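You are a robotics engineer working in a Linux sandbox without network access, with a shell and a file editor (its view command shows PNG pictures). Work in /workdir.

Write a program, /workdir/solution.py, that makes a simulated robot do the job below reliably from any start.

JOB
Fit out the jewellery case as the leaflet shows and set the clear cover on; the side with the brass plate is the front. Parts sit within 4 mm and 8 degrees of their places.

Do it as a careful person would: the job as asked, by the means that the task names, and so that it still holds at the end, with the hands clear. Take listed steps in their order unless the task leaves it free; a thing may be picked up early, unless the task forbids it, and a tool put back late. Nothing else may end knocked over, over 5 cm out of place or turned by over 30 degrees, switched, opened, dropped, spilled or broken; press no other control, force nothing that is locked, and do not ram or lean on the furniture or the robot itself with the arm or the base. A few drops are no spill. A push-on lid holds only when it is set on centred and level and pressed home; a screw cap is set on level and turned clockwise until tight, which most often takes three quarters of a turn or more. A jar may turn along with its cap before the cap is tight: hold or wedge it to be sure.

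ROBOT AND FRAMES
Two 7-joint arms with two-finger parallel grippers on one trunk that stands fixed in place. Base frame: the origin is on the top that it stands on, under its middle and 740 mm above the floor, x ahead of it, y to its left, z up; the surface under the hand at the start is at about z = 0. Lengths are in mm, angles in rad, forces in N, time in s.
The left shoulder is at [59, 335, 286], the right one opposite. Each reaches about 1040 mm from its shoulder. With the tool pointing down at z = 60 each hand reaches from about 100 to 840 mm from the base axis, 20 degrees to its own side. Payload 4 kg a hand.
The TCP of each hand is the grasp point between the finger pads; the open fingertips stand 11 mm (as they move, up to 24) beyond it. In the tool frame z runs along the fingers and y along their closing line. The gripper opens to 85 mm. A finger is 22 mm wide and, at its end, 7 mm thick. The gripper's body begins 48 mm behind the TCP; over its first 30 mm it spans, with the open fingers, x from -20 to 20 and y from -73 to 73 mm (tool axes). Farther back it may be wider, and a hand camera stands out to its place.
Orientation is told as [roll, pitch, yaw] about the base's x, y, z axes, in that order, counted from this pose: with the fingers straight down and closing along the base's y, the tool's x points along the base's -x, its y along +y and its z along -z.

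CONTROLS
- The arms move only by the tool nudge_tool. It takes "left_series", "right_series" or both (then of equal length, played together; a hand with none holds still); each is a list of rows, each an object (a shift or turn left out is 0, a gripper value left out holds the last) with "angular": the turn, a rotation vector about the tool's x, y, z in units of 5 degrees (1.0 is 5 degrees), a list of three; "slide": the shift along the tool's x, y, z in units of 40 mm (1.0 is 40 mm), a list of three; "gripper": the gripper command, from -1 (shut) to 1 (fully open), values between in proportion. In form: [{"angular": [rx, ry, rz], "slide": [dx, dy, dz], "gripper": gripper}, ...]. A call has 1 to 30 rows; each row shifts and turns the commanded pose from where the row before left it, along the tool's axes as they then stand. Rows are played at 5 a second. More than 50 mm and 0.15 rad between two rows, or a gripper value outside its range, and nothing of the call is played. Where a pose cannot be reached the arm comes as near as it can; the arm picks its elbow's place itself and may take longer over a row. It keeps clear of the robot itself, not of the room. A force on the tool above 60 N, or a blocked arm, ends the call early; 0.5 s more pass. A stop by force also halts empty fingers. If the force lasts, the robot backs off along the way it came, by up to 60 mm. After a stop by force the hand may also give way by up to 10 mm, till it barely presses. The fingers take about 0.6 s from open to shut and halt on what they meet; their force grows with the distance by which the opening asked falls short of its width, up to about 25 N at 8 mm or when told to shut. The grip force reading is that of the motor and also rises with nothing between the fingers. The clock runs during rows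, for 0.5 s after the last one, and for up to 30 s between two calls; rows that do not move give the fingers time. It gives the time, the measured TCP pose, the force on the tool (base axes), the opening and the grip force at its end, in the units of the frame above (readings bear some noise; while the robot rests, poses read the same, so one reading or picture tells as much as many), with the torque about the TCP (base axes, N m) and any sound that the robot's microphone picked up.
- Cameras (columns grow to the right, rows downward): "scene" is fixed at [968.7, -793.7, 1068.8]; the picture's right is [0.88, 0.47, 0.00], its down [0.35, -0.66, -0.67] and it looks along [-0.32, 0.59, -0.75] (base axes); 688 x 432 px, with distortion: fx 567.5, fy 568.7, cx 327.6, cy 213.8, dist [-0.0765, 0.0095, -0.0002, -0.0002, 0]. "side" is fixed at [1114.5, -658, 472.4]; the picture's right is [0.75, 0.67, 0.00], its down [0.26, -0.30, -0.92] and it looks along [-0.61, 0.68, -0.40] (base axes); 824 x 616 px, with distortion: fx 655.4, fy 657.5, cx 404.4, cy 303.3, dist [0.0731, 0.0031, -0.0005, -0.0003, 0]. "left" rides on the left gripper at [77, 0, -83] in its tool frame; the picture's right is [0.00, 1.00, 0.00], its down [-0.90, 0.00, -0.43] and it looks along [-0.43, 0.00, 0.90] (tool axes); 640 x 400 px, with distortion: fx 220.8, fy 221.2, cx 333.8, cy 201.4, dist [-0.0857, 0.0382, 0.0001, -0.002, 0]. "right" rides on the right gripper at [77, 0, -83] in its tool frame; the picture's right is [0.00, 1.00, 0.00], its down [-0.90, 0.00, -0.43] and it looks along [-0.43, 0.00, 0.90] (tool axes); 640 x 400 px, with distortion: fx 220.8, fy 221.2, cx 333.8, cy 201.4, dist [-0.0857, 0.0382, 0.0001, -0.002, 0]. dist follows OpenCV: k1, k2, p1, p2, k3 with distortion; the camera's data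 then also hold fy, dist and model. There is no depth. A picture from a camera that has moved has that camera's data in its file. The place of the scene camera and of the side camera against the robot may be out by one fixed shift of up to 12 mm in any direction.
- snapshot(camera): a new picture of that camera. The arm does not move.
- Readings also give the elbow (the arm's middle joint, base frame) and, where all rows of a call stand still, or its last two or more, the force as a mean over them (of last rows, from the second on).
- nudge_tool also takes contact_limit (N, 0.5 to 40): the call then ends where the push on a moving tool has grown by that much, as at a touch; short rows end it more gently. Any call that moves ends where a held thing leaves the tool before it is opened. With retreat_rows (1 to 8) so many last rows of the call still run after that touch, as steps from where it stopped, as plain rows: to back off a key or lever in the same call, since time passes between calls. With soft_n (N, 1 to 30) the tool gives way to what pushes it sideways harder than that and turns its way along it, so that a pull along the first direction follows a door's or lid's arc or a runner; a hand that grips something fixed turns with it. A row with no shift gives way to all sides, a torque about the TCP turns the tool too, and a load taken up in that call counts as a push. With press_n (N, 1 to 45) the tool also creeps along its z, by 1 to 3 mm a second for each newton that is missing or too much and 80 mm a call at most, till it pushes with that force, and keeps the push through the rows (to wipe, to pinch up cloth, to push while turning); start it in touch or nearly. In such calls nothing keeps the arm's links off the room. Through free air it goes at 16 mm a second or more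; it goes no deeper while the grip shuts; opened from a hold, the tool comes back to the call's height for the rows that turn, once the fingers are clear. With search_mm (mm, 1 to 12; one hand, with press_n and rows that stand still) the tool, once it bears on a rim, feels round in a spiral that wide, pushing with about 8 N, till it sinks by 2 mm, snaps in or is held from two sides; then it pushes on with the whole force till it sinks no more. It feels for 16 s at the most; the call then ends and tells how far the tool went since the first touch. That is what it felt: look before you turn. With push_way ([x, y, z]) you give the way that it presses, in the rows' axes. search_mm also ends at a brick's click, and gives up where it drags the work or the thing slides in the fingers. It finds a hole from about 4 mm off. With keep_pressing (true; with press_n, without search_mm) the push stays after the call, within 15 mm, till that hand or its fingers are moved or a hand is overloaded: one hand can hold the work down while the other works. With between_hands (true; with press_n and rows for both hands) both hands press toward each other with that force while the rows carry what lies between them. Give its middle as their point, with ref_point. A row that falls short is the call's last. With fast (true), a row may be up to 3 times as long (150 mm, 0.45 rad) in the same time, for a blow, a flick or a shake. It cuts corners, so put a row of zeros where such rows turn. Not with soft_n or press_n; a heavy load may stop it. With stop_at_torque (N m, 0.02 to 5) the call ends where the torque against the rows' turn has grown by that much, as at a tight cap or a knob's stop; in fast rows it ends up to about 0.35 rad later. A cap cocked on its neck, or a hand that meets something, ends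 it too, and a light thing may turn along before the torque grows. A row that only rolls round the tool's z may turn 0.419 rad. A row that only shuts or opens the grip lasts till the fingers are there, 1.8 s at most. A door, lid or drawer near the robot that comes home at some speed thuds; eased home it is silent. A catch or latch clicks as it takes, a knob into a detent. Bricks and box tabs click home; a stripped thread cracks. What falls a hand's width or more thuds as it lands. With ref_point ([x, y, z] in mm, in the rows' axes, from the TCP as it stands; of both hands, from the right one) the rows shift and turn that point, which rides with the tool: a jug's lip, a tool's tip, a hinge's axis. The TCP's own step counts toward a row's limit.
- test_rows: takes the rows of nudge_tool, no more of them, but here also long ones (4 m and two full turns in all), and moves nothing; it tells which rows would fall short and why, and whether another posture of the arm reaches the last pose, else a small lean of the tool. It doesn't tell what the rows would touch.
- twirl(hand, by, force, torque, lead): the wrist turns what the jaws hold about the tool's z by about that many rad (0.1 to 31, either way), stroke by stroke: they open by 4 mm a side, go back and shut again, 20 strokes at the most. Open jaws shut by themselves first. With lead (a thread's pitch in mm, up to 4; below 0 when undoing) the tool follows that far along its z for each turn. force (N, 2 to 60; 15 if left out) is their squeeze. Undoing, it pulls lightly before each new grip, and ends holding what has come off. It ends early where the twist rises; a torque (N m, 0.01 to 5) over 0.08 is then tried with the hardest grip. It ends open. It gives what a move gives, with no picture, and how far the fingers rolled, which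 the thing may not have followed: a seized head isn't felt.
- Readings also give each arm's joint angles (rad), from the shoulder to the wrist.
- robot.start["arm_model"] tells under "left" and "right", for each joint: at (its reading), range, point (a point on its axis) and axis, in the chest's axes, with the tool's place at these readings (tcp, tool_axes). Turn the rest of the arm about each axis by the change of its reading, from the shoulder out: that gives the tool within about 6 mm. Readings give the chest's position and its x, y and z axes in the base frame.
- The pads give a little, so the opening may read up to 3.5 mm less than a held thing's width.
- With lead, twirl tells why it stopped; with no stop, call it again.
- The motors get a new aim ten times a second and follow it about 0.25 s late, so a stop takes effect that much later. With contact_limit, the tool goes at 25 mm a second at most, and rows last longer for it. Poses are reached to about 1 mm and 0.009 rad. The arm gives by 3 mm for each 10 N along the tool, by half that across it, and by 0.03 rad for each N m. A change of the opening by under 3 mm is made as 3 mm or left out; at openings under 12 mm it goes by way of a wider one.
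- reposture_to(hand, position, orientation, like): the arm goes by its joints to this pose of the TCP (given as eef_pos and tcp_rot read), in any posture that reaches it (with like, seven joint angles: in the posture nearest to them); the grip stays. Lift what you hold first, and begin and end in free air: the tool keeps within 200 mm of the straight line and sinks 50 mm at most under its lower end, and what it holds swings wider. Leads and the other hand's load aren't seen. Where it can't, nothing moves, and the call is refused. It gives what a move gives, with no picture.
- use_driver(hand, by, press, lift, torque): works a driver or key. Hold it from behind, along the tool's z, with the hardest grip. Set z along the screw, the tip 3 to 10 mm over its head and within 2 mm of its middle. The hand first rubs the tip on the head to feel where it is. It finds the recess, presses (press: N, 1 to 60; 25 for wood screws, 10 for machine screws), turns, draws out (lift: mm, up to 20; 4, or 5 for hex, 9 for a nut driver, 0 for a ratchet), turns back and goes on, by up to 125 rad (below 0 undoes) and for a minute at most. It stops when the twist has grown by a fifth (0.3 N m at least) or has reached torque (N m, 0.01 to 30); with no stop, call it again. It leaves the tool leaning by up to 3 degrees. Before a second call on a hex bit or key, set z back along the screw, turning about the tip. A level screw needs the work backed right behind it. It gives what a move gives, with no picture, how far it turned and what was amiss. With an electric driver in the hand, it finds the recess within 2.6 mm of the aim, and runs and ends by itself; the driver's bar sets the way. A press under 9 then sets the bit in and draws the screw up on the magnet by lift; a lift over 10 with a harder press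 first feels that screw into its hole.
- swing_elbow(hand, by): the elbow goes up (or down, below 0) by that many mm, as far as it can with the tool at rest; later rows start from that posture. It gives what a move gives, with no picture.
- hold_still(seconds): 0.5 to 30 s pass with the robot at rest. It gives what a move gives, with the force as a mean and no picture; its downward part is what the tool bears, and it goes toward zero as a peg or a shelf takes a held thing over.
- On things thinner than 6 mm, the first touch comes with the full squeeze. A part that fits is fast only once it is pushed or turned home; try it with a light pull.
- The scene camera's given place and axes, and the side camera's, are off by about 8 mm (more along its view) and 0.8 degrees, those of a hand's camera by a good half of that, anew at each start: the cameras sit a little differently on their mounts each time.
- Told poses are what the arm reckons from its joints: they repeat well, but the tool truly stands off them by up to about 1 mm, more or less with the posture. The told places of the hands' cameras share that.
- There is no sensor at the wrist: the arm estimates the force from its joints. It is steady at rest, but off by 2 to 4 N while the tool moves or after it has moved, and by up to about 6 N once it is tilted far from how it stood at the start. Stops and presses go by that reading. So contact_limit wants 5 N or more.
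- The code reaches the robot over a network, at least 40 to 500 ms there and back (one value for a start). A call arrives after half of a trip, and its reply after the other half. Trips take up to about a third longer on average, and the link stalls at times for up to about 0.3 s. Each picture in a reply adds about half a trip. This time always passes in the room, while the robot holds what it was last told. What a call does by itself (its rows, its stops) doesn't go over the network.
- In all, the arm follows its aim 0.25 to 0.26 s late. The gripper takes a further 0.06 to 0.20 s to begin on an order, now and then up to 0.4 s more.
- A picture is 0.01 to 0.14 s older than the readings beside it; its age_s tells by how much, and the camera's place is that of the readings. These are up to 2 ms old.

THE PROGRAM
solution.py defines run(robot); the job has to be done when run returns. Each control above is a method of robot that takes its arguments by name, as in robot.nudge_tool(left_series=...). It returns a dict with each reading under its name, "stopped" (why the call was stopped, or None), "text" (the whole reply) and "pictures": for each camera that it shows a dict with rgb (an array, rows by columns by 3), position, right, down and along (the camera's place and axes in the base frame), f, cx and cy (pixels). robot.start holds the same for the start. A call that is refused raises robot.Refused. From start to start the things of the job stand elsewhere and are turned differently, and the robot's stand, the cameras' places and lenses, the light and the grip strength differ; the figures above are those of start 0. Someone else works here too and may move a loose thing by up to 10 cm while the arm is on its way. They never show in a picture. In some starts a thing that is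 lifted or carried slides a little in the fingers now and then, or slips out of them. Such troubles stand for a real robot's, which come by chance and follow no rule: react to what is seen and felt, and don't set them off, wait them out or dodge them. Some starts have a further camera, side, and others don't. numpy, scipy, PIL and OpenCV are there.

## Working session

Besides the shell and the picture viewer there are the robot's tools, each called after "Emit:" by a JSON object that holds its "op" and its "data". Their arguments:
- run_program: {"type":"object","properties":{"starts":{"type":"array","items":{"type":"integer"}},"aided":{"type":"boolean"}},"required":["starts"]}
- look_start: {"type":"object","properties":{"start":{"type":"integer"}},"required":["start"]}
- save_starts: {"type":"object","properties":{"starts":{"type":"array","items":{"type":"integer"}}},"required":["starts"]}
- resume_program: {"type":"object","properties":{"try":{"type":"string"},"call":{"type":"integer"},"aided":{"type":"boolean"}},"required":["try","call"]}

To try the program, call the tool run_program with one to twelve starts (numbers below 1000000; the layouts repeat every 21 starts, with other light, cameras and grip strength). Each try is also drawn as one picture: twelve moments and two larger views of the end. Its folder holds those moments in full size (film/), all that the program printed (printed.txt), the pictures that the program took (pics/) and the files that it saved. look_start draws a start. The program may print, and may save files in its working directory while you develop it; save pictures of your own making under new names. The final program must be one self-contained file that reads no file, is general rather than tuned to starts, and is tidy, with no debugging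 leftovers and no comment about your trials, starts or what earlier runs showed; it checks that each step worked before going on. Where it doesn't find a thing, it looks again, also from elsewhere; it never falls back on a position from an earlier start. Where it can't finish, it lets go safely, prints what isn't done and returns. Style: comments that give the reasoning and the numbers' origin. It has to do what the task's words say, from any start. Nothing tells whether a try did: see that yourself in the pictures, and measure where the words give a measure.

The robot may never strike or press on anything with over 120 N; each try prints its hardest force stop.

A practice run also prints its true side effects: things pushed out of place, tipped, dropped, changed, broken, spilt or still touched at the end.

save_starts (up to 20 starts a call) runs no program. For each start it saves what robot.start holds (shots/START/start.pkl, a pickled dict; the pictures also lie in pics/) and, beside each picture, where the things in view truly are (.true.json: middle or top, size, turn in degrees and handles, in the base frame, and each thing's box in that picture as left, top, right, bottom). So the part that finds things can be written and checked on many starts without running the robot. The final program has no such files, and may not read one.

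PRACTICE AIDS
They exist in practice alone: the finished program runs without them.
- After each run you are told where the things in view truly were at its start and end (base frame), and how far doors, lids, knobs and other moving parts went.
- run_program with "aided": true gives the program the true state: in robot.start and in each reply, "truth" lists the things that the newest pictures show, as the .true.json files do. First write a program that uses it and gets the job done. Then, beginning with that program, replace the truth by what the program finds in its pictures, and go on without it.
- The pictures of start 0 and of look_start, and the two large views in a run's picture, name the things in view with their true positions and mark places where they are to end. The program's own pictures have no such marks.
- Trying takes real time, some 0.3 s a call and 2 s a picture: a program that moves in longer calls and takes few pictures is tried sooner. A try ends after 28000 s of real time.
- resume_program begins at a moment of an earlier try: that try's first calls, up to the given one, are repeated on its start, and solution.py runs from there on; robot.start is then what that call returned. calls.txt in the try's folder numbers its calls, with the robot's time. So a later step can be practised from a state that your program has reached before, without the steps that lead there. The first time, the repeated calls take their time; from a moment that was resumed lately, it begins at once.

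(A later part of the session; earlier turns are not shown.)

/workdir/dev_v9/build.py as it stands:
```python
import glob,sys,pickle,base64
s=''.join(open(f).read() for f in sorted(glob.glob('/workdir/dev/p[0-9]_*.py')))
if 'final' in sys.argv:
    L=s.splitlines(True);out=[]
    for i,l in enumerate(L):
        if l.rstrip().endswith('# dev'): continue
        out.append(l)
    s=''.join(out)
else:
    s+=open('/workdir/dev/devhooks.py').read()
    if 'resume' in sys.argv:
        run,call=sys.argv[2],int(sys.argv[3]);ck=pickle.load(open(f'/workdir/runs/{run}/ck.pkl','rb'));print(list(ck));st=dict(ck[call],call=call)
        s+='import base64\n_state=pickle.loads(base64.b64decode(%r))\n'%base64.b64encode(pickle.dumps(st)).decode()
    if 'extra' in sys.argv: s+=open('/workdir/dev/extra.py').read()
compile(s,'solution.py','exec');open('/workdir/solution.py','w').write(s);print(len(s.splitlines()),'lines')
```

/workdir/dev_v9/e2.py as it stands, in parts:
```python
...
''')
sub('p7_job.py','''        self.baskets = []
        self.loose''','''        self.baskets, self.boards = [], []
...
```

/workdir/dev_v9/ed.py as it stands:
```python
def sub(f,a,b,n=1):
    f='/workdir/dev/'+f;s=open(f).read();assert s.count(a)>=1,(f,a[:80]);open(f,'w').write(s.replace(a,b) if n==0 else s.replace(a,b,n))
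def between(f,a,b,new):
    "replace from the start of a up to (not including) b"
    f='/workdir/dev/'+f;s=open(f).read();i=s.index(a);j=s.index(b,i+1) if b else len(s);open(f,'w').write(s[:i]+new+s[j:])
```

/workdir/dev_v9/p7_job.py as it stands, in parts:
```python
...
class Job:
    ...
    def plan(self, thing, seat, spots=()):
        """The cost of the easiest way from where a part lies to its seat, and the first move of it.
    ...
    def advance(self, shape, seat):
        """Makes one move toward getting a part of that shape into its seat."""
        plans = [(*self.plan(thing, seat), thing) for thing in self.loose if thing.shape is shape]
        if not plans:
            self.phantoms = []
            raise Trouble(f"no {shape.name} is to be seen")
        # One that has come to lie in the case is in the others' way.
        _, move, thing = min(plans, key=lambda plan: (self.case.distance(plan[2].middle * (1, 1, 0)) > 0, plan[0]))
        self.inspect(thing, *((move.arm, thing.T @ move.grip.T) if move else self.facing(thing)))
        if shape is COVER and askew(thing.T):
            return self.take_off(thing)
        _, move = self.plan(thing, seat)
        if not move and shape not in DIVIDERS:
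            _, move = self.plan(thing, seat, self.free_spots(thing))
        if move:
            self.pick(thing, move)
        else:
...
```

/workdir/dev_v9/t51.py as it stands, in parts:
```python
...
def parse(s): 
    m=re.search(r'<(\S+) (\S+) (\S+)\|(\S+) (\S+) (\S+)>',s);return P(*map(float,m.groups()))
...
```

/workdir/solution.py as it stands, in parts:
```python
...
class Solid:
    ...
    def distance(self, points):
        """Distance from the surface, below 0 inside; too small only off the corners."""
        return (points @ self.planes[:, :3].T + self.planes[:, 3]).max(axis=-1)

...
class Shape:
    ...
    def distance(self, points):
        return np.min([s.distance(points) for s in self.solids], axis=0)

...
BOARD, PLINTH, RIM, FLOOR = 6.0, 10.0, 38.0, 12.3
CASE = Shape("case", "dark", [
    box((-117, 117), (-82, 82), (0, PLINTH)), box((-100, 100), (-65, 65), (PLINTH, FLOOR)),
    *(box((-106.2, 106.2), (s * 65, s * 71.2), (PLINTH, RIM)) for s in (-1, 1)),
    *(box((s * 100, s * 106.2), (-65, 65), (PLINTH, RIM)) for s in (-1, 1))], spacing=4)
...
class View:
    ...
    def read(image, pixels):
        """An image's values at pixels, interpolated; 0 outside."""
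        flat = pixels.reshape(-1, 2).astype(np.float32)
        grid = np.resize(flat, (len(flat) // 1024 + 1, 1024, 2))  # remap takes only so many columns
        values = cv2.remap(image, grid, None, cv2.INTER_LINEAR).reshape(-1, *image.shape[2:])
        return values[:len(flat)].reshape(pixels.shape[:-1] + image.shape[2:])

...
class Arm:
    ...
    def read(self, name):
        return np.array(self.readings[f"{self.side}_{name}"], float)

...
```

```bash
cd /workdir; cat dev/p4_find.py
```

```text
# ---------------------------------------------------------------------------- finding things

CELL = 2.0    # the grain of maps from above
FOUND = 0.45  # real things fit with merits over 0.6, look-alikes under 0.4
SURE = 0.7    # a part fitted with the wrong side up stays under this

# What to look for from above: a material, the heights at which the thing is solid over its
# footprint (be it on the table or on a board), and the footprint's half length and width.
STANDING = {CASE: ("dark", (14, 35), (107, 72)), COVER: ("red", (78,), (8, 8)),
            LONG: ("tan", (8, 27), (103, 2.5)), SHORT: ("tan", (8, 27), (68, 2.5)),
            ROLL: ("teal", (10, 26), (22.5, 15.5)), PILLOW: ("pink", (10, 26), (22.5, 30.5)),
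            CONE: ("white", (9,), (23, 30.5))}
FALLEN = {COVER: [("red", (z,), (8, 8)) for z in (95, 115)],
          **{shape: [("cream", (z,), (shape.high[0], half)) for z, half in ((8, 10), (30, 10), (28, 2.5), (40, 2.5), (56, 2.5))]
             for shape in DIVIDERS},
          **{shape: [(colour, (z,), (18, 18)) for z in (25, 55)]
             for shape, colour in ((ROLL, "teal"), (PILLOW, "light pink"), (CONE, "white"))}}


def map_from_above(views, colour, levels, region):
    """For each cell of a region, how much all the levels over it look like a material."""
    x, y = np.meshgrid(np.arange(*region[:2], CELL), np.arange(*region[2:], CELL))
    total, count = np.zeros(x.shape, np.float32), np.zeros(x.shape, np.float32)
    for view in views:
        pixels = view.project(np.stack([np.stack([x, y, 0 * x + z], axis=-1) for z in levels]))
        weight = view.free(pixels).all(axis=0) / (1 + (np.hypot(x - view.pose[0, 3], y - view.pose[1, 3]) / 250) ** 4)
        total += weight * view.read(view.likeness(colour), pixels).min(axis=0)
        count += weight
    return x, y, total / np.maximum(count, 0.05)


def leaflet_edge(views):
    """The x of the leaflet's foot. Nothing else is white over its 420 mm, though the cover may glint as white."""
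    x, y, white = map_from_above(views, "white", (2,), (200, 500, -500, 650))
    middle = y.flat[cv2.blur(white, (5, 210), borderType=cv2.BORDER_CONSTANT).argmax()]
    return float(np.max(x[cv2.blur(white * (abs(y - middle) < 210), (3, 100)) > 0.6], initial=230))


def find_baskets(views, back, boards):
    """The baskets at the bench's ends: outside each board, the first wall across the bare top."""
    _, y, bare = map_from_above(views, "bare", (0,), (back, back + 120, -750, 850))
    walls = y[cv2.blur(bare.mean(axis=1), (1, 10)).ravel() < 0.2, 0]
    edges = {side: max(side * board.middle[1] for board in boards) + PLATE.high[1] for side in (-1, 1)}
    guesses = [shift(back, side * (min(beyond) + 116))
               for side in (-1, 1) for beyond in [side * walls[side * walls > edges[side] - 10]] if len(beyond)]
    return [Thing(BASKET, fit(BASKET, views, T, (0.0005, 0.0005, 0.002, 50, 50, 0.02), (14, 10, 6, 4, 2.5, 2))[0])
            for T in guesses]


def find_boards(views, region):
    """The two boards that the kit is laid out on; the rack is the one whose posts hide some of it."""
    x, y, board = map_from_above(views, "board", (BOARD,), region)
    match, poses = cv2.blur(board, tuple(int(size / CELL) for size in 2 * PLATE.high[:2]), borderType=cv2.BORDER_CONSTANT), []
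    for _ in range(2):
        T = shift(x.flat[match.argmax()], y.flat[match.argmax()])
        poses.append(fit(PLATE, views, T, FLAT, (20, 14, 10, 6, 4, 2.5, 2))[0])
        match[abs(y - T[1, 3]) < 2 * PLATE.high[1]] = 0
    posts = np.array(POSTS)[:, :3] * (1, 1, 0)
    rack, other = min(((one @ turn(z=yaw), other) for one, other in (poses, poses[::-1]) for yaw in (0, math.pi)),
                      key=lambda pair: View.read(board, (apply(pair[0], posts)[:, :2] - region[::2]) / CELL).sum())
    return [Thing(RACK, rack), Thing(PLATE, other)]


def footprints(views, region, most, colour, levels, half, others=()):
    """Up to most places (x, y, yaw, match) where the map from above matches a footprint that no other thing has."""
    x, y, likeness = map_from_above(views, colour, levels, region)
    cells, half = np.stack([x, y, 0 * x + levels[0]], axis=-1), np.array(half)
    steps = np.arange(-(norm(half) // CELL) - 12, norm(half) // CELL + 13) * CELL
    grid = np.stack([*np.meshgrid(steps, steps), np.zeros((len(steps),) * 2)], axis=-1)
    yaws, margin = np.arange(0, math.pi, 4 / norm(half)), 17 if colour == "dark" else 7  # the plinth is 10 wide
    match = []
    for yaw in yaws:
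        local = apply(turn(z=-yaw), grid)[..., :2]
        outside = (abs(local) - half).max(axis=-1)
        inside, around = outside < 0, (outside > margin) & (outside < margin + 7)
        quarters = [around & (local * signs > 0).all(axis=-1) for signs in itertools.product((-1, 1), repeat=2)]
        match.append(cv2.filter2D(likeness, -1, inside / inside.sum())
                     - np.max([cv2.filter2D(likeness, -1, quarter / quarter.sum()) for quarter in quarters], axis=0))
    best, which = np.max(match, axis=0) * (x > region[0] + 20), np.argmax(match, axis=0)  # clear of the leaflet
    for other in others:
        if other.shape not in (CASE, COVER) and other.top > levels[0] - 35:
            near = np.hypot(x - other.middle[0], y - other.middle[1]) < other.shape.radius + 4
            best[near] *= other.distance(cells[near] * (1, 1, 0) + other.middle * (0, 0, 1)) > 4
    places = []
    while len(places) < most and best.max() > 0.05:
        k = np.unravel_index(best.argmax(), best.shape)
        places.append((x[k], y[k], yaws[which[k]], best[k]))
        local = apply(inv(shift(x[k], y[k]) @ turn(z=yaws[which[k]])), cells)
        best[(abs(local[..., :2]) < half + 12).all(axis=-1)] = 0
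    return places


def nearest_views(views, place, count):
    """The views that show a place, the closest first."""
    ring = np.add(place, [(0, 0, 0), (10, 10, 0), (10, -10, 0), (-10, 10, 0), (-10, -10, 0)])
    showing = [view for view in views if view.free(view.project(ring)).sum() >= 3]
    return sorted(showing, key=lambda view: norm(view.pose[:3, 3] - place))[:count]


def contrast(shape, views, T, others=()):
    """How much more a shape's contour has its material's colour inside than outside.

    Of a divider the worst quarter counts, so that a short one can't pass for the long one.
    """
    values, quarters = [], []
    borders = np.array([-0.5, 0, 0.5] if shape in DIVIDERS else []) * shape.high[0]
    for view in views:
        index, normal, _, _ = find_edges(view, shape, T, 3.1, others)
        pixels, likeness = view.project(apply(T, shape.points[index])), view.likeness(shape.colour)
        inside = np.maximum(view.read(likeness, pixels - 1.3 * normal), view.read(likeness, pixels - 3 * normal))
        values.extend(inside - view.read(likeness, pixels + 2.5 * normal))
        quarters.extend(np.digitize(shape.points[index, 0], borders))
    values, quarters = np.array(values), np.array(quarters)
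    return min((values[quarters == k].mean() for k in range(4) if (quarters == k).sum() > 4), default=1.0)


def topside(shape, views, T):
    """How much the faces that a part turns up have their colour; an empty cell is darker than a pillow."""
    colour = {ROLL: "teal", PILLOW: "light pink", CONE: "pale"}.get(shape, "cream")
    points, normals = shape.skin
    world = apply(T, points[unit(normals) @ T[2, :3] > 0.6])
    values = [view.read(view.likeness(colour), pixels)[view.free(pixels)]
              for view in views for pixels in [view.project(world)]]
    return np.concatenate(values).sum() / max(sum(map(len, values)), 1)


def resting(shape, attitude, x, y, yaw, level):
    """The pose in which a shape, turned by attitude, lies on a level with its middle over x, y."""
    corners = apply(attitude, shape.corners)
    middle = (corners.min(axis=0) + corners.max(axis=0)) / 2
    return shift(x, y, level) @ turn(z=yaw) @ shift(-middle[0], -middle[1], -corners[:, 2].min()) @ attitude


def apart(shape, A, B):
    """The most that a corner of a shape differs between two poses."""
    return norm(apply(A, shape.corners) - apply(B, shape.corners), axis=1).max()


def laid_flat(shape, T, level):
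    """The pose nearest to T in which a shape has one of its sides flat on a level."""
    k = np.argmax(abs(T[2, :3]))
    up = T[:3, k] * np.sign(T[2, k])
    T = pose(T[:3, 3], turn(*unit(np.cross(up, (0, 0, 1))) * math.acos(min(up[2], 1)))[:3, :3] @ T[:3, :3])
    return shift(z=level - apply(T, shape.corners)[:, 2].min()) @ T


def ground(views, place, others):
    """The levels that a thing over a place can lie on, by what is seen round it."""
    if any(other.shape is CASE and other.distance(np.array([*place[:2], 5])) < 0 for other in others):
        return [FLOOR, FLOOR + 24, RIM]
    angles = np.arange(24) * 15 * DEG
    ring = np.stack([place[0] + 40 * np.cos(angles), place[1] + 40 * np.sin(angles), 0 * angles + BOARD], axis=1)
    board, table = (sum(view.read(view.likeness(colour), view.project(ring)).sum() for view in views)
                    for colour in ("board", "tan"))
    return [0] * int(board < 1.5 * table + 2) + [BOARD] * int(board > 0.15 * table)


def tumble(shape, views, T, turns, others=()):
    """Searches at random round T, by about turns (about its axes), for the pose that covers most of its colour."""
    random, (points, normals), maps = np.random.default_rng(0), shape.skin, []
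    for view in views:
        evidence = 2 * view.likeness(shape.colour) - 1
        for other in others:
            if other.shape.colour == shape.colour and other.near_sight(view.pose[:3, 3], T[:3, 3], shape.radius):
                evidence = np.minimum(evidence, 1 - view.silhouette(other.shape.solids, other.T))
        maps.append(evidence * view.free(np.moveaxis(np.indices(evidence.shape)[::-1], 0, -1)))
    places, axes = apply(T, [shape.middle]), T[None, :3, :3]
    for scale in np.geomspace(1, 0.04, 12):
        parents = np.arange(400) % len(places)
        places = places[parents] + random.normal(0, 10 * scale, (400, 3))
        axes = axes[parents] @ Rotation.from_rotvec(random.normal(0, scale, (400, 3)) * turns).as_matrix()
        world = (points - shape.middle) @ axes.transpose(0, 2, 1) + places[:, None]
        outward, score = normals @ axes.transpose(0, 2, 1), 0
        for view, evidence in zip(views, maps):
            sight = view.pose[:3, 3] - world
            area = np.maximum((outward * sight).sum(axis=-1), 0) / norm(sight, axis=-1) ** 3
            score += (area * view.read(evidence, view.project(world))).sum(axis=1) * norm((view.pose - T)[:3, 3]) ** 2
        best = np.argsort(-score)[:20]
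        places, axes = places[best], axes[best]
    return pose(places[0], axes[0]) @ shift(*-shape.middle)


def askew(cover):
    """Whether the cover, at that pose, is too high to stand on a board or on the plinth."""
    return cover[2, 3] > FLOOR + 5


def refit(shape, views, T, others=(), reaches=(6, 4, 2.5, 2, 1.5)):
    """Fits a thing that is about at T; gives its pose and a merit up to 1."""
    if shape is COVER:
        T, knob = fit(KNOB, views, T, ROUND, reaches, others=others)
        merit = knob * ramp(contrast(KNOB, views, T, others), 0.08, 0.26)  # look-alikes stay under 0.16
        if askew(T):  # it may lean, so the knob alone has to do
            return T, merit
        T, support = fit(COVER, views, T, (0.002, 0.002, 0.1, 5, 5, 1), (3, 2.5, 2, 1.5), others=others)
        return T, merit * min(1.0, 1.8 * support)
    T, support = fit(shape, views, T, FREE, reaches, others=others)
    # A free fit tilts by some degrees to please stray edges, so it has to beat a flat one clearly.
    results = [(T, support - 0.08)]
    for level in ground(views, apply(T, shape.middle), others):
        flat = laid_flat(shape, T, level)
        if abs(flat[2, 3] - T[2, 3]) < 10:
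            results.append(fit(shape, views, flat, FLAT, (6, 4, 2.5, 2, 1.5), others=others))
    T, support = max(results, key=lambda result: result[1])
    # The least contrast of true fits; a tipped cone lies in its own shade.
    usual = {ROLL: 0.75, PILLOW: 0.6, CONE: 0.45 if T[2, 2] > 0 else 0.33}.get(shape, 0.3)
    return T, support * ramp(contrast(shape, views, T, others), 0, usual) * ramp(topside(shape, views, T), 0.25, 0.62)


def fit_cover(views, knob, others=()):
    """Fits the cover with its knob about at that place; takes the turn that its faint edges agree with best."""
    T, _ = fit(KNOB, views, shift(*knob - KNOB.middle), ROUND, (8, 5, 3, 2), others=others)
    T = max((T @ turn(z=yaw) for yaw in np.arange(0, math.pi, 2 * DEG)),
            key=lambda T: sum(ramp(find_edges(view, COVER, T, 2.5)[3], 2, 8).sum() for view in views))
    return refit(COVER, views, T, others)


def fit_upright(shape, views, x, y, yaw, others=()):
    """Fits a thing that stands about x, y on a board; gives its pose and a merit up to 1."""
    best = np.eye(4), -1.0
    for k in (0,) if shape in DIVIDERS else (0, 2, 1, 3):
        T = resting(shape, np.eye(4), x, y, yaw + k * math.pi / 4, BOARD)
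        result = refit(shape, views, fit(shape, views, T, UPRIGHT, (12, 8), others=others)[0], others)
        best = max(best, result, key=lambda result: result[1])
        if best[1] > SURE:
            break
    return best


def fit_fallen(shape, views, T, others=()):
    """Fits a thing that lies about at T, turned in whichever way; gives its pose and a merit up to 1."""
    if shape in DIVIDERS:
        turns, flips = (1.5, 0.15, 0.1), [turn(x=k * math.pi / 2) for k in range(4)]
    else:
        turns, flips = 1.2, [pose(axes=axes) for axes in Rotation.create_group("O").as_matrix().round()
                             if tuple(axes[:, 0]) > tuple(-axes[:, 0])]
    # Colour gives the place and the rough lie; edges tell which of the like-shaped sides is which.
    middle, best = shift(*shape.middle), (tumble(shape, views, T, turns, others), -1.0)
    for _ in range(2):
        fits = [fit(shape, views, best[0] @ middle @ flip @ inv(middle), FREE, (9, 7, 4, 2.5, 2), others=others)
                for flip in flips]
        fits.sort(key=lambda result: -result[1] - contrast(shape, views, result[0], others))
        best = max(best, *(refit(shape, views, T, others) for T, _ in fits[:3]), key=lambda result: result[1])
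    return best


def fit_about(shape, views, T, merit, others=()):
    """Looks for a better fit than the pose T with that merit, unless it is beyond doubt."""
    if merit > SURE or shape is COVER:
        return T, merit
    fallen, better = fit_fallen(shape, views, T, others)
    return (fallen, better) if better > merit + 0.05 else (T, merit)


def search(shape, views, region, most, others=()):
    """Up to most things of a shape in a region that are none of the others: first standing, then fallen ones."""
    found, results = [], []
    for standing, looks, least in ((True, [STANDING[shape]], 0.6), (False, FALLEN[shape], FOUND)):
        known = [*others, *found]
        for look in looks if len(found) < most else ():
            for x, y, yaw, match in footprints(views, region, most - len(found) + (5 if standing else 2), *look, known):
                near = nearest_views(views, (x, y, look[1][-1]), 3)
                if near and shape is COVER:
                    results.append((*fit_cover(near, np.array([x, y, look[1][-1]]), known), match))
                elif near and standing:
                    results.append((*fit_upright(shape, near, x, y, yaw, known), match))
                elif near:
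                    T = shift(x, y, look[1][-1] - 10 * (look[2][1] < 5)) @ turn(z=yaw) @ shift(*-shape.middle)
                    results.append((*fit_fallen(shape, near, T, known), match))
        for T, merit, match in sorted(results, key=lambda result: -result[1] - 0.5 * result[2]):
            note("    try", shape.name, standing, match, T, merit)  # dev
            skin = apply(T, (KNOB if shape is COVER else shape).skin[0])
            if (merit > least and len(found) < most and skin[:, 2].min() > -8 and skin[:, 0].min() > region[0] - 10
                    and all((other.distance(skin) < 2).mean() < (0.7 if other.shape is CASE else 0.3) for other in (*others, *found))):
                if standing:
                    T, _ = fit_about(shape, nearest_views(views, apply(T, shape.middle), 3), T, merit + 0.1, [*others, *found])
                found.append(Thing(shape, T))
    return found


def sits(shape, views, seat, others):
    """Whether a part is seen at a pose, as it would be when fully down."""
    if shape is COVER:
        T, merit = refit(COVER, views, seat, others)
        note("  check", merit, inv(seat) @ T, true(Thing(shape, T)))  # dev
        return merit > FOUND and apart(COVER, T, seat) < 5
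    T, support = max((fit(shape, views, seat, FLAT, (9, 6, 4, 2.5, 2, 1.5)[first:], others=others) for first in (3, 0)),
                     key=lambda result: result[1])
    colour = topside(shape, views, T)
    note("  check", support, colour, inv(seat) @ T, true(Thing(shape, T)))  # dev
    return support > 0.6 and colour > 0.45 and apart(shape, T, seat) < 3.5
```

```bash
cd /workdir; sed -n '266,300p;343,443p' runs/030_start116/log.txt | grep -v " try \|pic s" | cut -c1-230
```

```text
314 784s found cover <390.3 -276.5 4.9|0.1 0.1 90.5> ERR(0 -0 -1|-1 tilt 0/0)
314 784s found ring roll <602.9 -419.6 22.7|0.7 -8.4 92.9> ERR(-1 0 2|-0 tilt 8/9)
314 784s found ring roll <510.4 -182.3 24.4|0.0 0.0 150.4> ERR(-1 -0 -1|0 tilt 0/0)
314 784s found ring roll <548.0 -41.1 52.9|57.5 23.4 120.6> ERR(0 -0 -0|1 tilt 60/60)
314 784s found ring cone <502.7 -274.6 6.0|0.0 0.0 1.0> ERR(-0 -1 -1|-0 tilt 0/0)
314 784s found watch pillow <402.9 341.5 24.4|-0.0 -0.0 103.3> ERR(1 1 -1|-1 tilt 0/0)
314 784s found watch pillow <508.9 355.8 24.4|-0.0 -0.0 156.3> ERR(1 -0 -1|0 tilt 0/0)
314 784s ==== 5 ring roll
314 784s   plan 11.27 
314 784s   plan 10.37 
323 835s inspect ring roll <510.5 -182.2 25.4|-1.2 0.2 150.1> 0.82 was <510.4 -182.3 24.4|0.0 0.0 150.4> ERR(-1 -0 0|0 tilt 1/0)
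323 835s   plan 10.54 
328 845s gripped ring roll 45.20 41.2 <510.5 -182.7 54.2|179.7 -1.0 59.9> [ 1.4  0.9 -0.5]
329 847s   in hand 0.83 moved <-0.3 -0.1 -0.0|-0.0 0.0 -0.2> ERR(-1 -0 0|-0 tilt 1/0)
382 976s found cover <389.8 -276.4 4.9|0.1 0.0 90.8> ERR(-0 -0 -1|-0 tilt 0/0)
382 976s found ring roll <602.7 -420.4 21.7|0.7 -7.9 92.6> ERR(-1 -0 1|-0 tilt 8/9)
382 976s found ring roll <510.8 -183.4 24.4|-0.0 -0.0 151.9> ERR(-0 -0 -1|2 tilt 0/0)
382 976s found ring roll <544.8 -33.6 52.3|54.3 14.8 100.5> ERR(-0 -1 0|-1 tilt 56/59)
382 976s found ring cone <502.3 -274.5 6.0|0.0 0.0 0.8> ERR(-1 -0 -1|-0 tilt 0/0)
382 976s found watch pillow <402.7 341.6 24.4|-0.0 -0.0 103.5> ERR(1 1 -1|-0 tilt 0/0)
382 976s found watch pillow <509.0 356.3 24.4|0.0 -0.0 156.1> ERR(1 0 -1|0 tilt 0/0)
382 976s ==== 5 ring roll
382 976s   plan 11.20 
382 976s   plan 10.38 
382 976s   plan 20.69 
395 1024s inspect ring roll <545.9 -33.6 52.4|57.7 15.3 101.4> 0.71 was <544.8 -33.6 52.3|54.3 14.8 100.5> ERR(1 -1 0|0 tilt 59/59)
405 1050s spots [[380. 254.] [ 556. -346.] [ 516. -354.] [394. 210.] [348. 270.] [ 566. -312.] [ 564. -238.] [ 564. -276.] [ 572. -202.] [564. 324.] [384. 176.] [404. 280.]]
405 1051s   plan 32.16 [[left <545.9 -33.6 52.4|57.7 15.3 101.4> <557.7 -24.3 77.1|162.8 26.7 3.5>] [left <556.0 -346.0 24.4|0.0 0.0 30.0> <548.8 -333.5 49.5|-180.0 -30.0 -60.0>] [right <556.0 -346.0 24.4|0.0 0.0 30.0> <556.0 -346
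408 1059s tight -0.02 <400.7 539.3 321.3|179.8 0.0 -0.3> <542.6 -8.7 321.3|162.8 26.7 3.5>
414 1075s gripped ring roll 44.90 40.6 <558.3 -24.2 76.9|163.0 26.6 3.5> [0.3 1.1 1.9]
415 1077s   in hand 0.84 moved <0.0 0.4 -0.2|0.0 0.7 1.3> ERR(1 -0 1|2 tilt 59/59)
420 1095s STOP stopped in row 15 (left hand): the force on the tool changed by as much as was asked <549.2 -333.3 51.5|-179.3 -30.0 -61.8> 44.90 [ 1.7 -1.   3.2] [316.3  40.1 450.9]
422 1100s ==== 5 ring roll
422 1100s   plan 11.20 
422 1100s   plan 10.38 
422 1100s   plan 10.62 
424 1106s not there <-2.2 1.1 0.1|0.1 0.1 -0.4> <471.8 72.3 320.0|-179.7 -16.4 -32.7> [0.7 0.6 0.3] [ 0.6  0.2 -0.   1.6  0.   1.   0. ]
435 1127s inspect ring roll <510.8 -183.6 24.4|0.0 0.0 148.5> 0.72 was <510.8 -183.4 24.4|-0.0 -0.0 151.9> ERR(-0 -1 -1|-1 tilt 0/0)
435 1127s   plan 10.35 
440 1133s gripped ring roll 45.20 40.7 <510.8 -183.5 53.4|180.0 -0.1 58.7> [ 0.2  1.3 -0.6]
441 1135s   in hand 0.97 moved <-0.1 0.1 -0.0|0.0 0.0 0.6> ERR(-1 -0 -1|0 tilt 0/0)
445 1142s   case 0.77 <-0.1 0.0 0.1|0.1 -0.1 0.0> ERR(-0 -0 -0|-0 tilt 0/0)
445 1142s   miss <0.1 1.3 10.7|-0.2 0.4 -0.2> ERR(-1 -1 -1|-0 tilt 0/0)
447 1146s   case 0.77 <-0.1 0.1 0.1|0.0 -0.0 -0.0> ERR(-0 -1 0|-0 tilt 0/0)
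447 1146s   miss <-0.4 0.0 0.0|0.1 -0.0 -0.2> ERR(-0 -1 -1|-0 tilt 0/0)
448 1154s STOP stopped in row 22 (right hand): the force on the tool changed by as much as was asked <543.2 -33.8 58.6|180.0 0.0 -0.7> 45.20 [-0.7  0.3 -0.6] [ 362.1 -211.9  554.1]
448 1154s   inserted, short by -1.18 0.40 [0 0] [-0.7  0.3 -0.6] 45.20
461 1170s   case 0.87 <0.3 -0.4 -0.2|-0.1 0.2 0.0> ERR(-0 -0 -0|-0 tilt 0/0)
461 1170s   check 0.90 0.88 <-0.0 0.4 -0.0|-0.0 -0.0 0.3> ERR(-0 -1 -0|0 tilt 0/0)
461 1171s ==== 6 ring roll
461 1171s   plan 12.03 
461 1171s   plan 11.45 
470 1185s inspect ring roll <555.8 -345.2 24.4|-0.0 0.0 28.9> 0.77 was <556.3 -345.9 24.7|0.0 0.3 29.7> ERR(-1 -0 -1|-0 tilt 0/0)
470 1185s   plan 11.42 
474 1191s gripped ring roll 44.90 40.5 <555.8 -345.0 54.0|-179.9 -0.1 -61.0> [-2.   0.4  1.6]
475 1193s   in hand 0.86 moved <-0.6 0.3 -0.0|0.0 -0.0 -1.3> ERR(-1 -0 -1|-1 tilt 0/1)
480 1206s   case 0.80 <-0.1 0.3 0.6|0.0 -0.0 -0.0> ERR(-0 -0 0|-0 tilt 0/0)
480 1206s   miss <0.3 1.1 10.7|-0.1 -0.1 0.2> ERR(-1 -1 0|-1 tilt 0/1)
482 1209s   case 0.78 <0.2 -0.1 0.2|0.0 0.0 0.0> ERR(-0 -0 1|-0 tilt 0/0)
482 1209s   miss <0.1 -0.3 -0.2|-0.1 -0.1 0.1> ERR(-0 -1 -0|-1 tilt 0/1)
483 1215s STOP stopped in row 11 (right hand): the force on the tool changed by as much as was asked <572.2 69.2 83.8|180.0 -0.2 1.4> 44.90 [-1.   0.9 -0.6] [ 367.9 -144.1  504. ]
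483 1215s   inserted, short by 23.29 0.40 [0 0] [-1.   0.9 -0.6] 44.90
485 1227s STOP stopped in row 24 (right hand): the force on the tool changed by as much as was asked <574.8 68.7 60.1|179.8 0.1 0.8> 44.90 [-2.9 -0.7  1.9] [ 374.  -138.9  490.9]
485 1227s   inserted, short by -0.41 0.40 [0 1] [-2.9 -0.7  1.9] 44.90
498 1246s   case 0.87 <-0.2 -0.1 -0.4|-0.0 0.0 0.0> ERR(-0 -0 0|-0 tilt 0/0)
498 1247s   check 0.82 0.86 <-0.1 1.3 0.0|-0.0 0.0 1.3> ERR(-1 0 -0|0 tilt 0/0)
498 1247s ==== 7 ring roll
498 1247s   plan 11.48 
507 1259s inspect ring roll <603.0 -420.1 22.4|-0.5 -8.3 93.0> 0.79 was <602.7 -420.4 21.7|0.7 -7.9 92.6> ERR(-1 -0 1|0 tilt 8/9)
507 1259s   plan 11.55 
512 1268s gripped ring roll 45.20 41.1 <603.2 -424.4 51.1|-171.6 -0.6 3.0> [-0.4  0.3 -0.8]
```

```bash
cd /workdir/dev; python3 - <<'P'
from ed import *
sub('p7_job.py','''        _, move, thing = min(plans, key=lambda plan: (self.case.distance(plan[2].middle * (1, 1, 0)) > 0, plan[0]))
''','''        _, move, thing = min(plans, key=lambda plan: (not over_case(self.case, plan[2].middle), plan[0]))
''')
sub('p4_find.py','''def ground(views, place, others):
    """The levels that a thing over a place can lie on, by what is seen round it."""
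    if any(other.shape is CASE and other.distance(np.array([*place[:2], 5])) < 0 for other in others):
''','''def over_case(case, place):
    """Whether a place lies over the case's plinth."""
    return case.distance(np.array([*place[:2], PLINTH / 2])) < 0


def ground(views, place, others):
    """The levels that a thing over a place can lie on, by what is seen round it."""
    if any(other.shape is CASE and over_case(other, place) for other in others):
''')
P
cd /workdir; python3 dev/build.py final; grep -n "note(\|show(\|true(\|traceback\|pickle\|open(\|truth\|checkpoint\|restore" solution.py; python3 -m pyflakes solution.py 2>&1 | head; sed -n 1,235p solution.py
```

```text
1775 lines
python3.13: No module named pyflakes
"""Fits out the jewellery case as its leaflet shows and sets the clear cover on.

Everything is measured with the hands' cameras, by fitting the outlines of known shapes to the
pictures. Lengths are in mm and angles in rad; a pose is a 4 x 4 matrix in the base frame.
"""
import collections
import contextlib
import functools
import itertools
import math

import cv2
import numpy as np
from scipy.spatial import ConvexHull
from scipy.spatial.transform import Rotation

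DEG = math.pi / 180
DOWN = np.diag([-1.0, 1.0, -1.0])  # the tool's axes at roll = pitch = yaw = 0
CAMERA = np.array([77.0, 0.0, -83.0])  # where a hand's camera sits, in the tool's frame
inv = np.linalg.inv
norm = np.linalg.norm


# ------------------------------------------------------------------------------------ poses

def pose(place=(0, 0, 0), axes=np.eye(3)):
    T = np.eye(4)
    T[:3, :3], T[:3, 3] = axes, place
    return T


def shift(x=0.0, y=0.0, z=0.0):
    return pose((x, y, z))


def turn(x=0.0, y=0.0, z=0.0):
    """The turn by a rotation vector, as a pose."""
    return pose(axes=Rotation.from_rotvec((x, y, z)).as_matrix())


def apply(T, points):
    return np.asarray(points, float) @ T[:3, :3].T + T[:3, 3]


def rotvec(T):
    return Rotation.from_matrix(T[:3, :3]).as_rotvec()


def heading(v):
    return math.atan2(v[1], v[0])


def lean(T):
    """How far a pose's z is from upright."""
    return math.acos(np.clip(T[2, 2], -1, 1))


def pointing_down(place, yaw, tilt=0.0):
    """A tool pose; a tilt above 0 swings the fingers toward the side that the camera is on."""
    return shift(*place) @ turn(z=yaw) @ pose(axes=DOWN) @ turn(y=tilt)


def unit(v):
    return v / np.maximum(norm(v, axis=-1, keepdims=True), 1e-9)


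def ramp(value, low, high):
    return np.clip((value - low) / (high - low), 0, 1)


# ----------------------------------------------------------------------------------- shapes

class Solid:
    """The convex hull of some points."""

    def __init__(self, points):
        self.points = np.array(points, float)
        self.hull = ConvexHull(self.points)
        self.planes = np.unique(self.hull.equations.round(6), axis=0)

    def edges(self):
        """Yields the two ends of each edge and the normals of the faces that meet there."""
        normals = self.hull.equations[:, :3]
        for i, (corners, others) in enumerate(zip(self.hull.simplices, self.hull.neighbors)):
            for k, j in enumerate(others):
                if j > i and normals[i] @ normals[j] < 0.9999:
                    yield *self.points[np.delete(corners, k)], normals[i], normals[j]

    def wire(self):
        """Points along the edges, 5 mm apart at most."""
        return np.vstack([np.linspace(a, b, 2 + int(norm(b - a) / 5)) for a, b, _, _ in self.edges()])

    def distance(self, points):
        """Distance from the surface, below 0 inside; too small only off the corners."""
        return (points @ self.planes[:, :3].T + self.planes[:, 3]).max(axis=-1)

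    def span(self, origin, rays):
        """Where origin + t * ray enters and leaves the solid; it misses where enters > leaves."""
        rate = rays @ self.planes[:, :3].T
        t = -(self.planes[:, :3] @ origin + self.planes[:, 3]) / np.where(rate == 0, 1e-12, rate)
        return np.where(rate < 0, t, -np.inf).max(axis=1), np.where(rate >= 0, t, np.inf).min(axis=1)


def box(xs, ys, zs):
    return Solid(list(itertools.product(xs, ys, zs)))


def lathe(*rings):
    """A solid of revolution about z, from (radius, z) pairs."""
    angles = np.arange(20) * math.pi / 10
    return Solid([(r * math.cos(a), r * math.sin(a), z) for r, z in rings for a in angles])


def loaf(length, width, height, radius):
    """A block round its middle with flat ends across x and the two upper long edges rounded."""
    arc = [(width / 2 - radius * (1 - math.cos(a)), height / 2 - radius * (1 - math.sin(a)))
           for a in np.linspace(0, math.pi / 2, 7)]
    profile = arc + [(width / 2, -height / 2)]
    return Solid([(x, s * y, z) for x in (-length / 2, length / 2) for s in (-1, 1) for y, z in profile])


class Shape:
    """A rigid thing made of convex solids, with sample points along its edges."""

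    def __init__(self, name, colour, solids, spacing=3.0):
        self.name, self.colour, self.solids = name, colour, solids
        self.corners = np.vstack([s.points for s in solids])
        self.low, self.high = self.corners.min(axis=0), self.corners.max(axis=0)
        self.middle, self.radius = (self.low + self.high) / 2, norm(self.high - self.low) / 2
        samples = []
        for solid in solids:
            for a, b, one, other in solid.edges():
                count = max(1, round(norm(b - a) / spacing))
                samples += [(a + (b - a) * (k + 0.5) / count, unit(b - a), one, other) for k in range(count)]
        points, _, one, other = samples = np.array(samples).transpose(1, 0, 2)
        # Of the four quarters round a real edge one is filled (a ridge) or three are (a nook).
        filled = sum(self.distance(points + 0.2 * (i * one + j * other)) < 0
                     for i in (-1, 1) for j in (-1, 1))
        self.sharp = (one * other).sum(axis=1) < 0.7
        real = np.where(self.sharp, filled % 2 == 1, self.distance(points + 0.1 * (one + other)) > 0)
        self.points, self.along, self.one, self.other = samples[:, real]
        self.sharp = self.sharp[real]

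    def distance(self, points):
        return np.min([s.distance(points) for s in self.solids], axis=0)

    def skin(self):
        """Points spread evenly over the surface, and the normals there, as long as each one's share of it."""
        corners = np.vstack([s.points[s.hull.simplices] for s in self.solids])
        normals = np.vstack([s.hull.equations[:, :3] for s in self.solids])
        areas = norm(np.cross(corners[:, 1] - corners[:, 0], corners[:, 2] - corners[:, 0]), axis=1) / 2
        which = np.searchsorted(np.cumsum(areas), np.linspace(0, areas.sum(), 300, endpoint=False))
        points = np.einsum("ij,ijk->ik", np.random.default_rng(0).dirichlet((1, 1, 1), 300), corners[which])
        outer = self.distance(points + 0.1 * normals[which]) > 0
        return points[outer], normals[which][outer] / outer.sum()

    def blocks(self, origin, points, reach=1.0):
        """Which sight lines from origin meet the shape before reach times the way to the points."""
        met = np.zeros(len(points), bool)
        for solid in self.solids:
            enters, leaves = solid.span(origin, points - origin)
            met |= (enters < leaves - 1e-4) & (enters < reach) & (leaves > 0)
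        return met

    def outline(self, origin, pixel):
        """The edge samples seen from origin, given the angle that a pixel takes up.

        Gives their indices, the way across each edge (outward on the contour), and which lie on
        the contour. Inner edges within 3.5 pixels of the contour would be taken for it.
        """
        rays = self.points - origin
        facing = (rays * self.one).sum(axis=1) < 0, (rays * self.other).sum(axis=1) < 0
        index = np.flatnonzero(np.where(self.sharp, facing[0] | facing[1], facing[0] != facing[1]))
        points, rays = self.points[index], rays[index]
        across = unit(np.cross(rays, self.along[index]))
        across *= np.where((across * (self.one + self.other)[index]).sum(axis=1) < 0, -1, 1)[:, None]
        step = across * pixel * norm(rays, axis=1, keepdims=True)
        contour = ~self.blocks(origin, points + 0.3 * step, np.inf)
        inner = self.blocks(origin, points + 3.5 * step, np.inf) & self.blocks(origin, points - 3.5 * step, np.inf)
        keep = ~self.blocks(origin, points, 0.995) & (contour | inner & self.sharp[index])
        return index[keep], across[keep], contour[keep]


class Thing:
    """A shape at a pose."""

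    def __init__(self, shape, T):
        self.shape, self.T = shape, T

    @property
    def middle(self):
        return apply(self.T, self.shape.middle)

    @property
    def top(self):
        return apply(self.T, self.shape.corners)[:, 2].max()

    def distance(self, points):
        return self.shape.distance(apply(inv(self.T), points))

    def near_sight(self, origin, target, radius):
        """Whether it comes within radius of the straight line from origin to target."""
        way = target - origin
        along = np.clip((self.middle - origin) @ way / max(way @ way, 1e-9), 0, 1)
        return norm(origin + along * way - self.middle) < radius + self.shape.radius


def tip_reach(gap):
    """How far the fingertips stand beyond the TCP: they swing on 57 mm links, 11 mm when open."""
    return math.sqrt(57 ** 2 - (gap / 2 - 5.5) ** 2) - 32.4


def gripper(gap):
    """The gripper at an opening, in the tool frame, traced from the hand cameras' pictures."""
    tip, face = tip_reach(gap), gap / 2
    solids = [box((-38, 38), (-45, 45), (-170, -66)), box((-20, 20), (-45, 45), (-70, -48))]
    for side in (-1, 1):
        def slices(*rows):
            return Solid([(x, side * y, z) for half, ys, z in rows for x in (-half, half) for y in ys])
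        solids += [slices((11, (face, face + 7.5), tip), (11, (face, face + 7.5), tip - 38)),
                   slices((7, (face, face + 7.5), tip - 8), (7, (face, face + 15), tip - 38)),
                   slices((14, (face + 1, face + 15), tip - 37), (14, (face + 1, face + 33), tip - 47),
                          (14, (face + 1, face + 33), tip - 57)),
                   slices((20, (face + 1, face + 15), tip - 40), (20, (face + 1, face + 33), tip - 52),
                          (20, (6, 70), -80))]
    return solids


# The sizes of the kit were measured by fitting these shapes to close pictures from many sides.
# The case's frame lies under its middle, with x along its length and the brass plate toward -y.
BOARD, PLINTH, RIM, FLOOR = 6.0, 10.0, 38.0, 12.3
CASE = Shape("case", "dark", [
    box((-117, 117), (-82, 82), (0, PLINTH)), box((-100, 100), (-65, 65), (PLINTH, FLOOR)),
```

```bash
cd /workdir; cat > dev/lint.py <<'P'
import ast,collections,re
s=open('/workdir/solution.py').read();t=ast.parse(s)
used=collections.Counter()
for n in ast.walk(t):
    if isinstance(n,ast.Name) and isinstance(n.ctx,ast.Load): used[n.id]+=1
    if isinstance(n,ast.Attribute) and isinstance(n.ctx,ast.Load): used[n.attr]+=1
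for n in ast.walk(t):
    if isinstance(n,(ast.FunctionDef,ast.ClassDef)) and not used[n.name] and not n.name.startswith('__'): print('unused def',n.name)
    if isinstance(n,ast.Import):
        for a in n.names:
            if not used[a.asname or a.name]: print('unused import',a.name)
    if isinstance(n,ast.Attribute) and isinstance(n.ctx,ast.Store) and not used[n.attr]: print('unused attr',n.attr)
    if isinstance(n,ast.FunctionDef):
        st={m.id for m in ast.walk(n) if isinstance(m,ast.Name) and isinstance(m.ctx,ast.Store)}|{a.arg for a in n.args.args}
        ld={m.id for m in ast.walk(n) if isinstance(m,ast.Name) and isinstance(m.ctx,ast.Load)}
        u=st-ld-{'_','self'}
        if u: print(n.name,'unused local',u)
for n in t.body:
    if isinstance(n,ast.Assign):
        for m in ast.walk(n):
            if isinstance(m,ast.Name) and isinstance(m.ctx,ast.Store) and not used[m.id]: print('unused global',m.id)
print(max(map(len,s.splitlines())), sum(len(l)>125 for l in s.splitlines()))
P
python3 dev/lint.py; cp solution.py dev_v9/final_v10.py
```

```text
unused def run
go unused local {'attempt'}
take unused local {'support'}
hand_over unused local {'attempt'}
line_up unused local {'attempt'}
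withdraw unused local {'attempt'}
135 13
```

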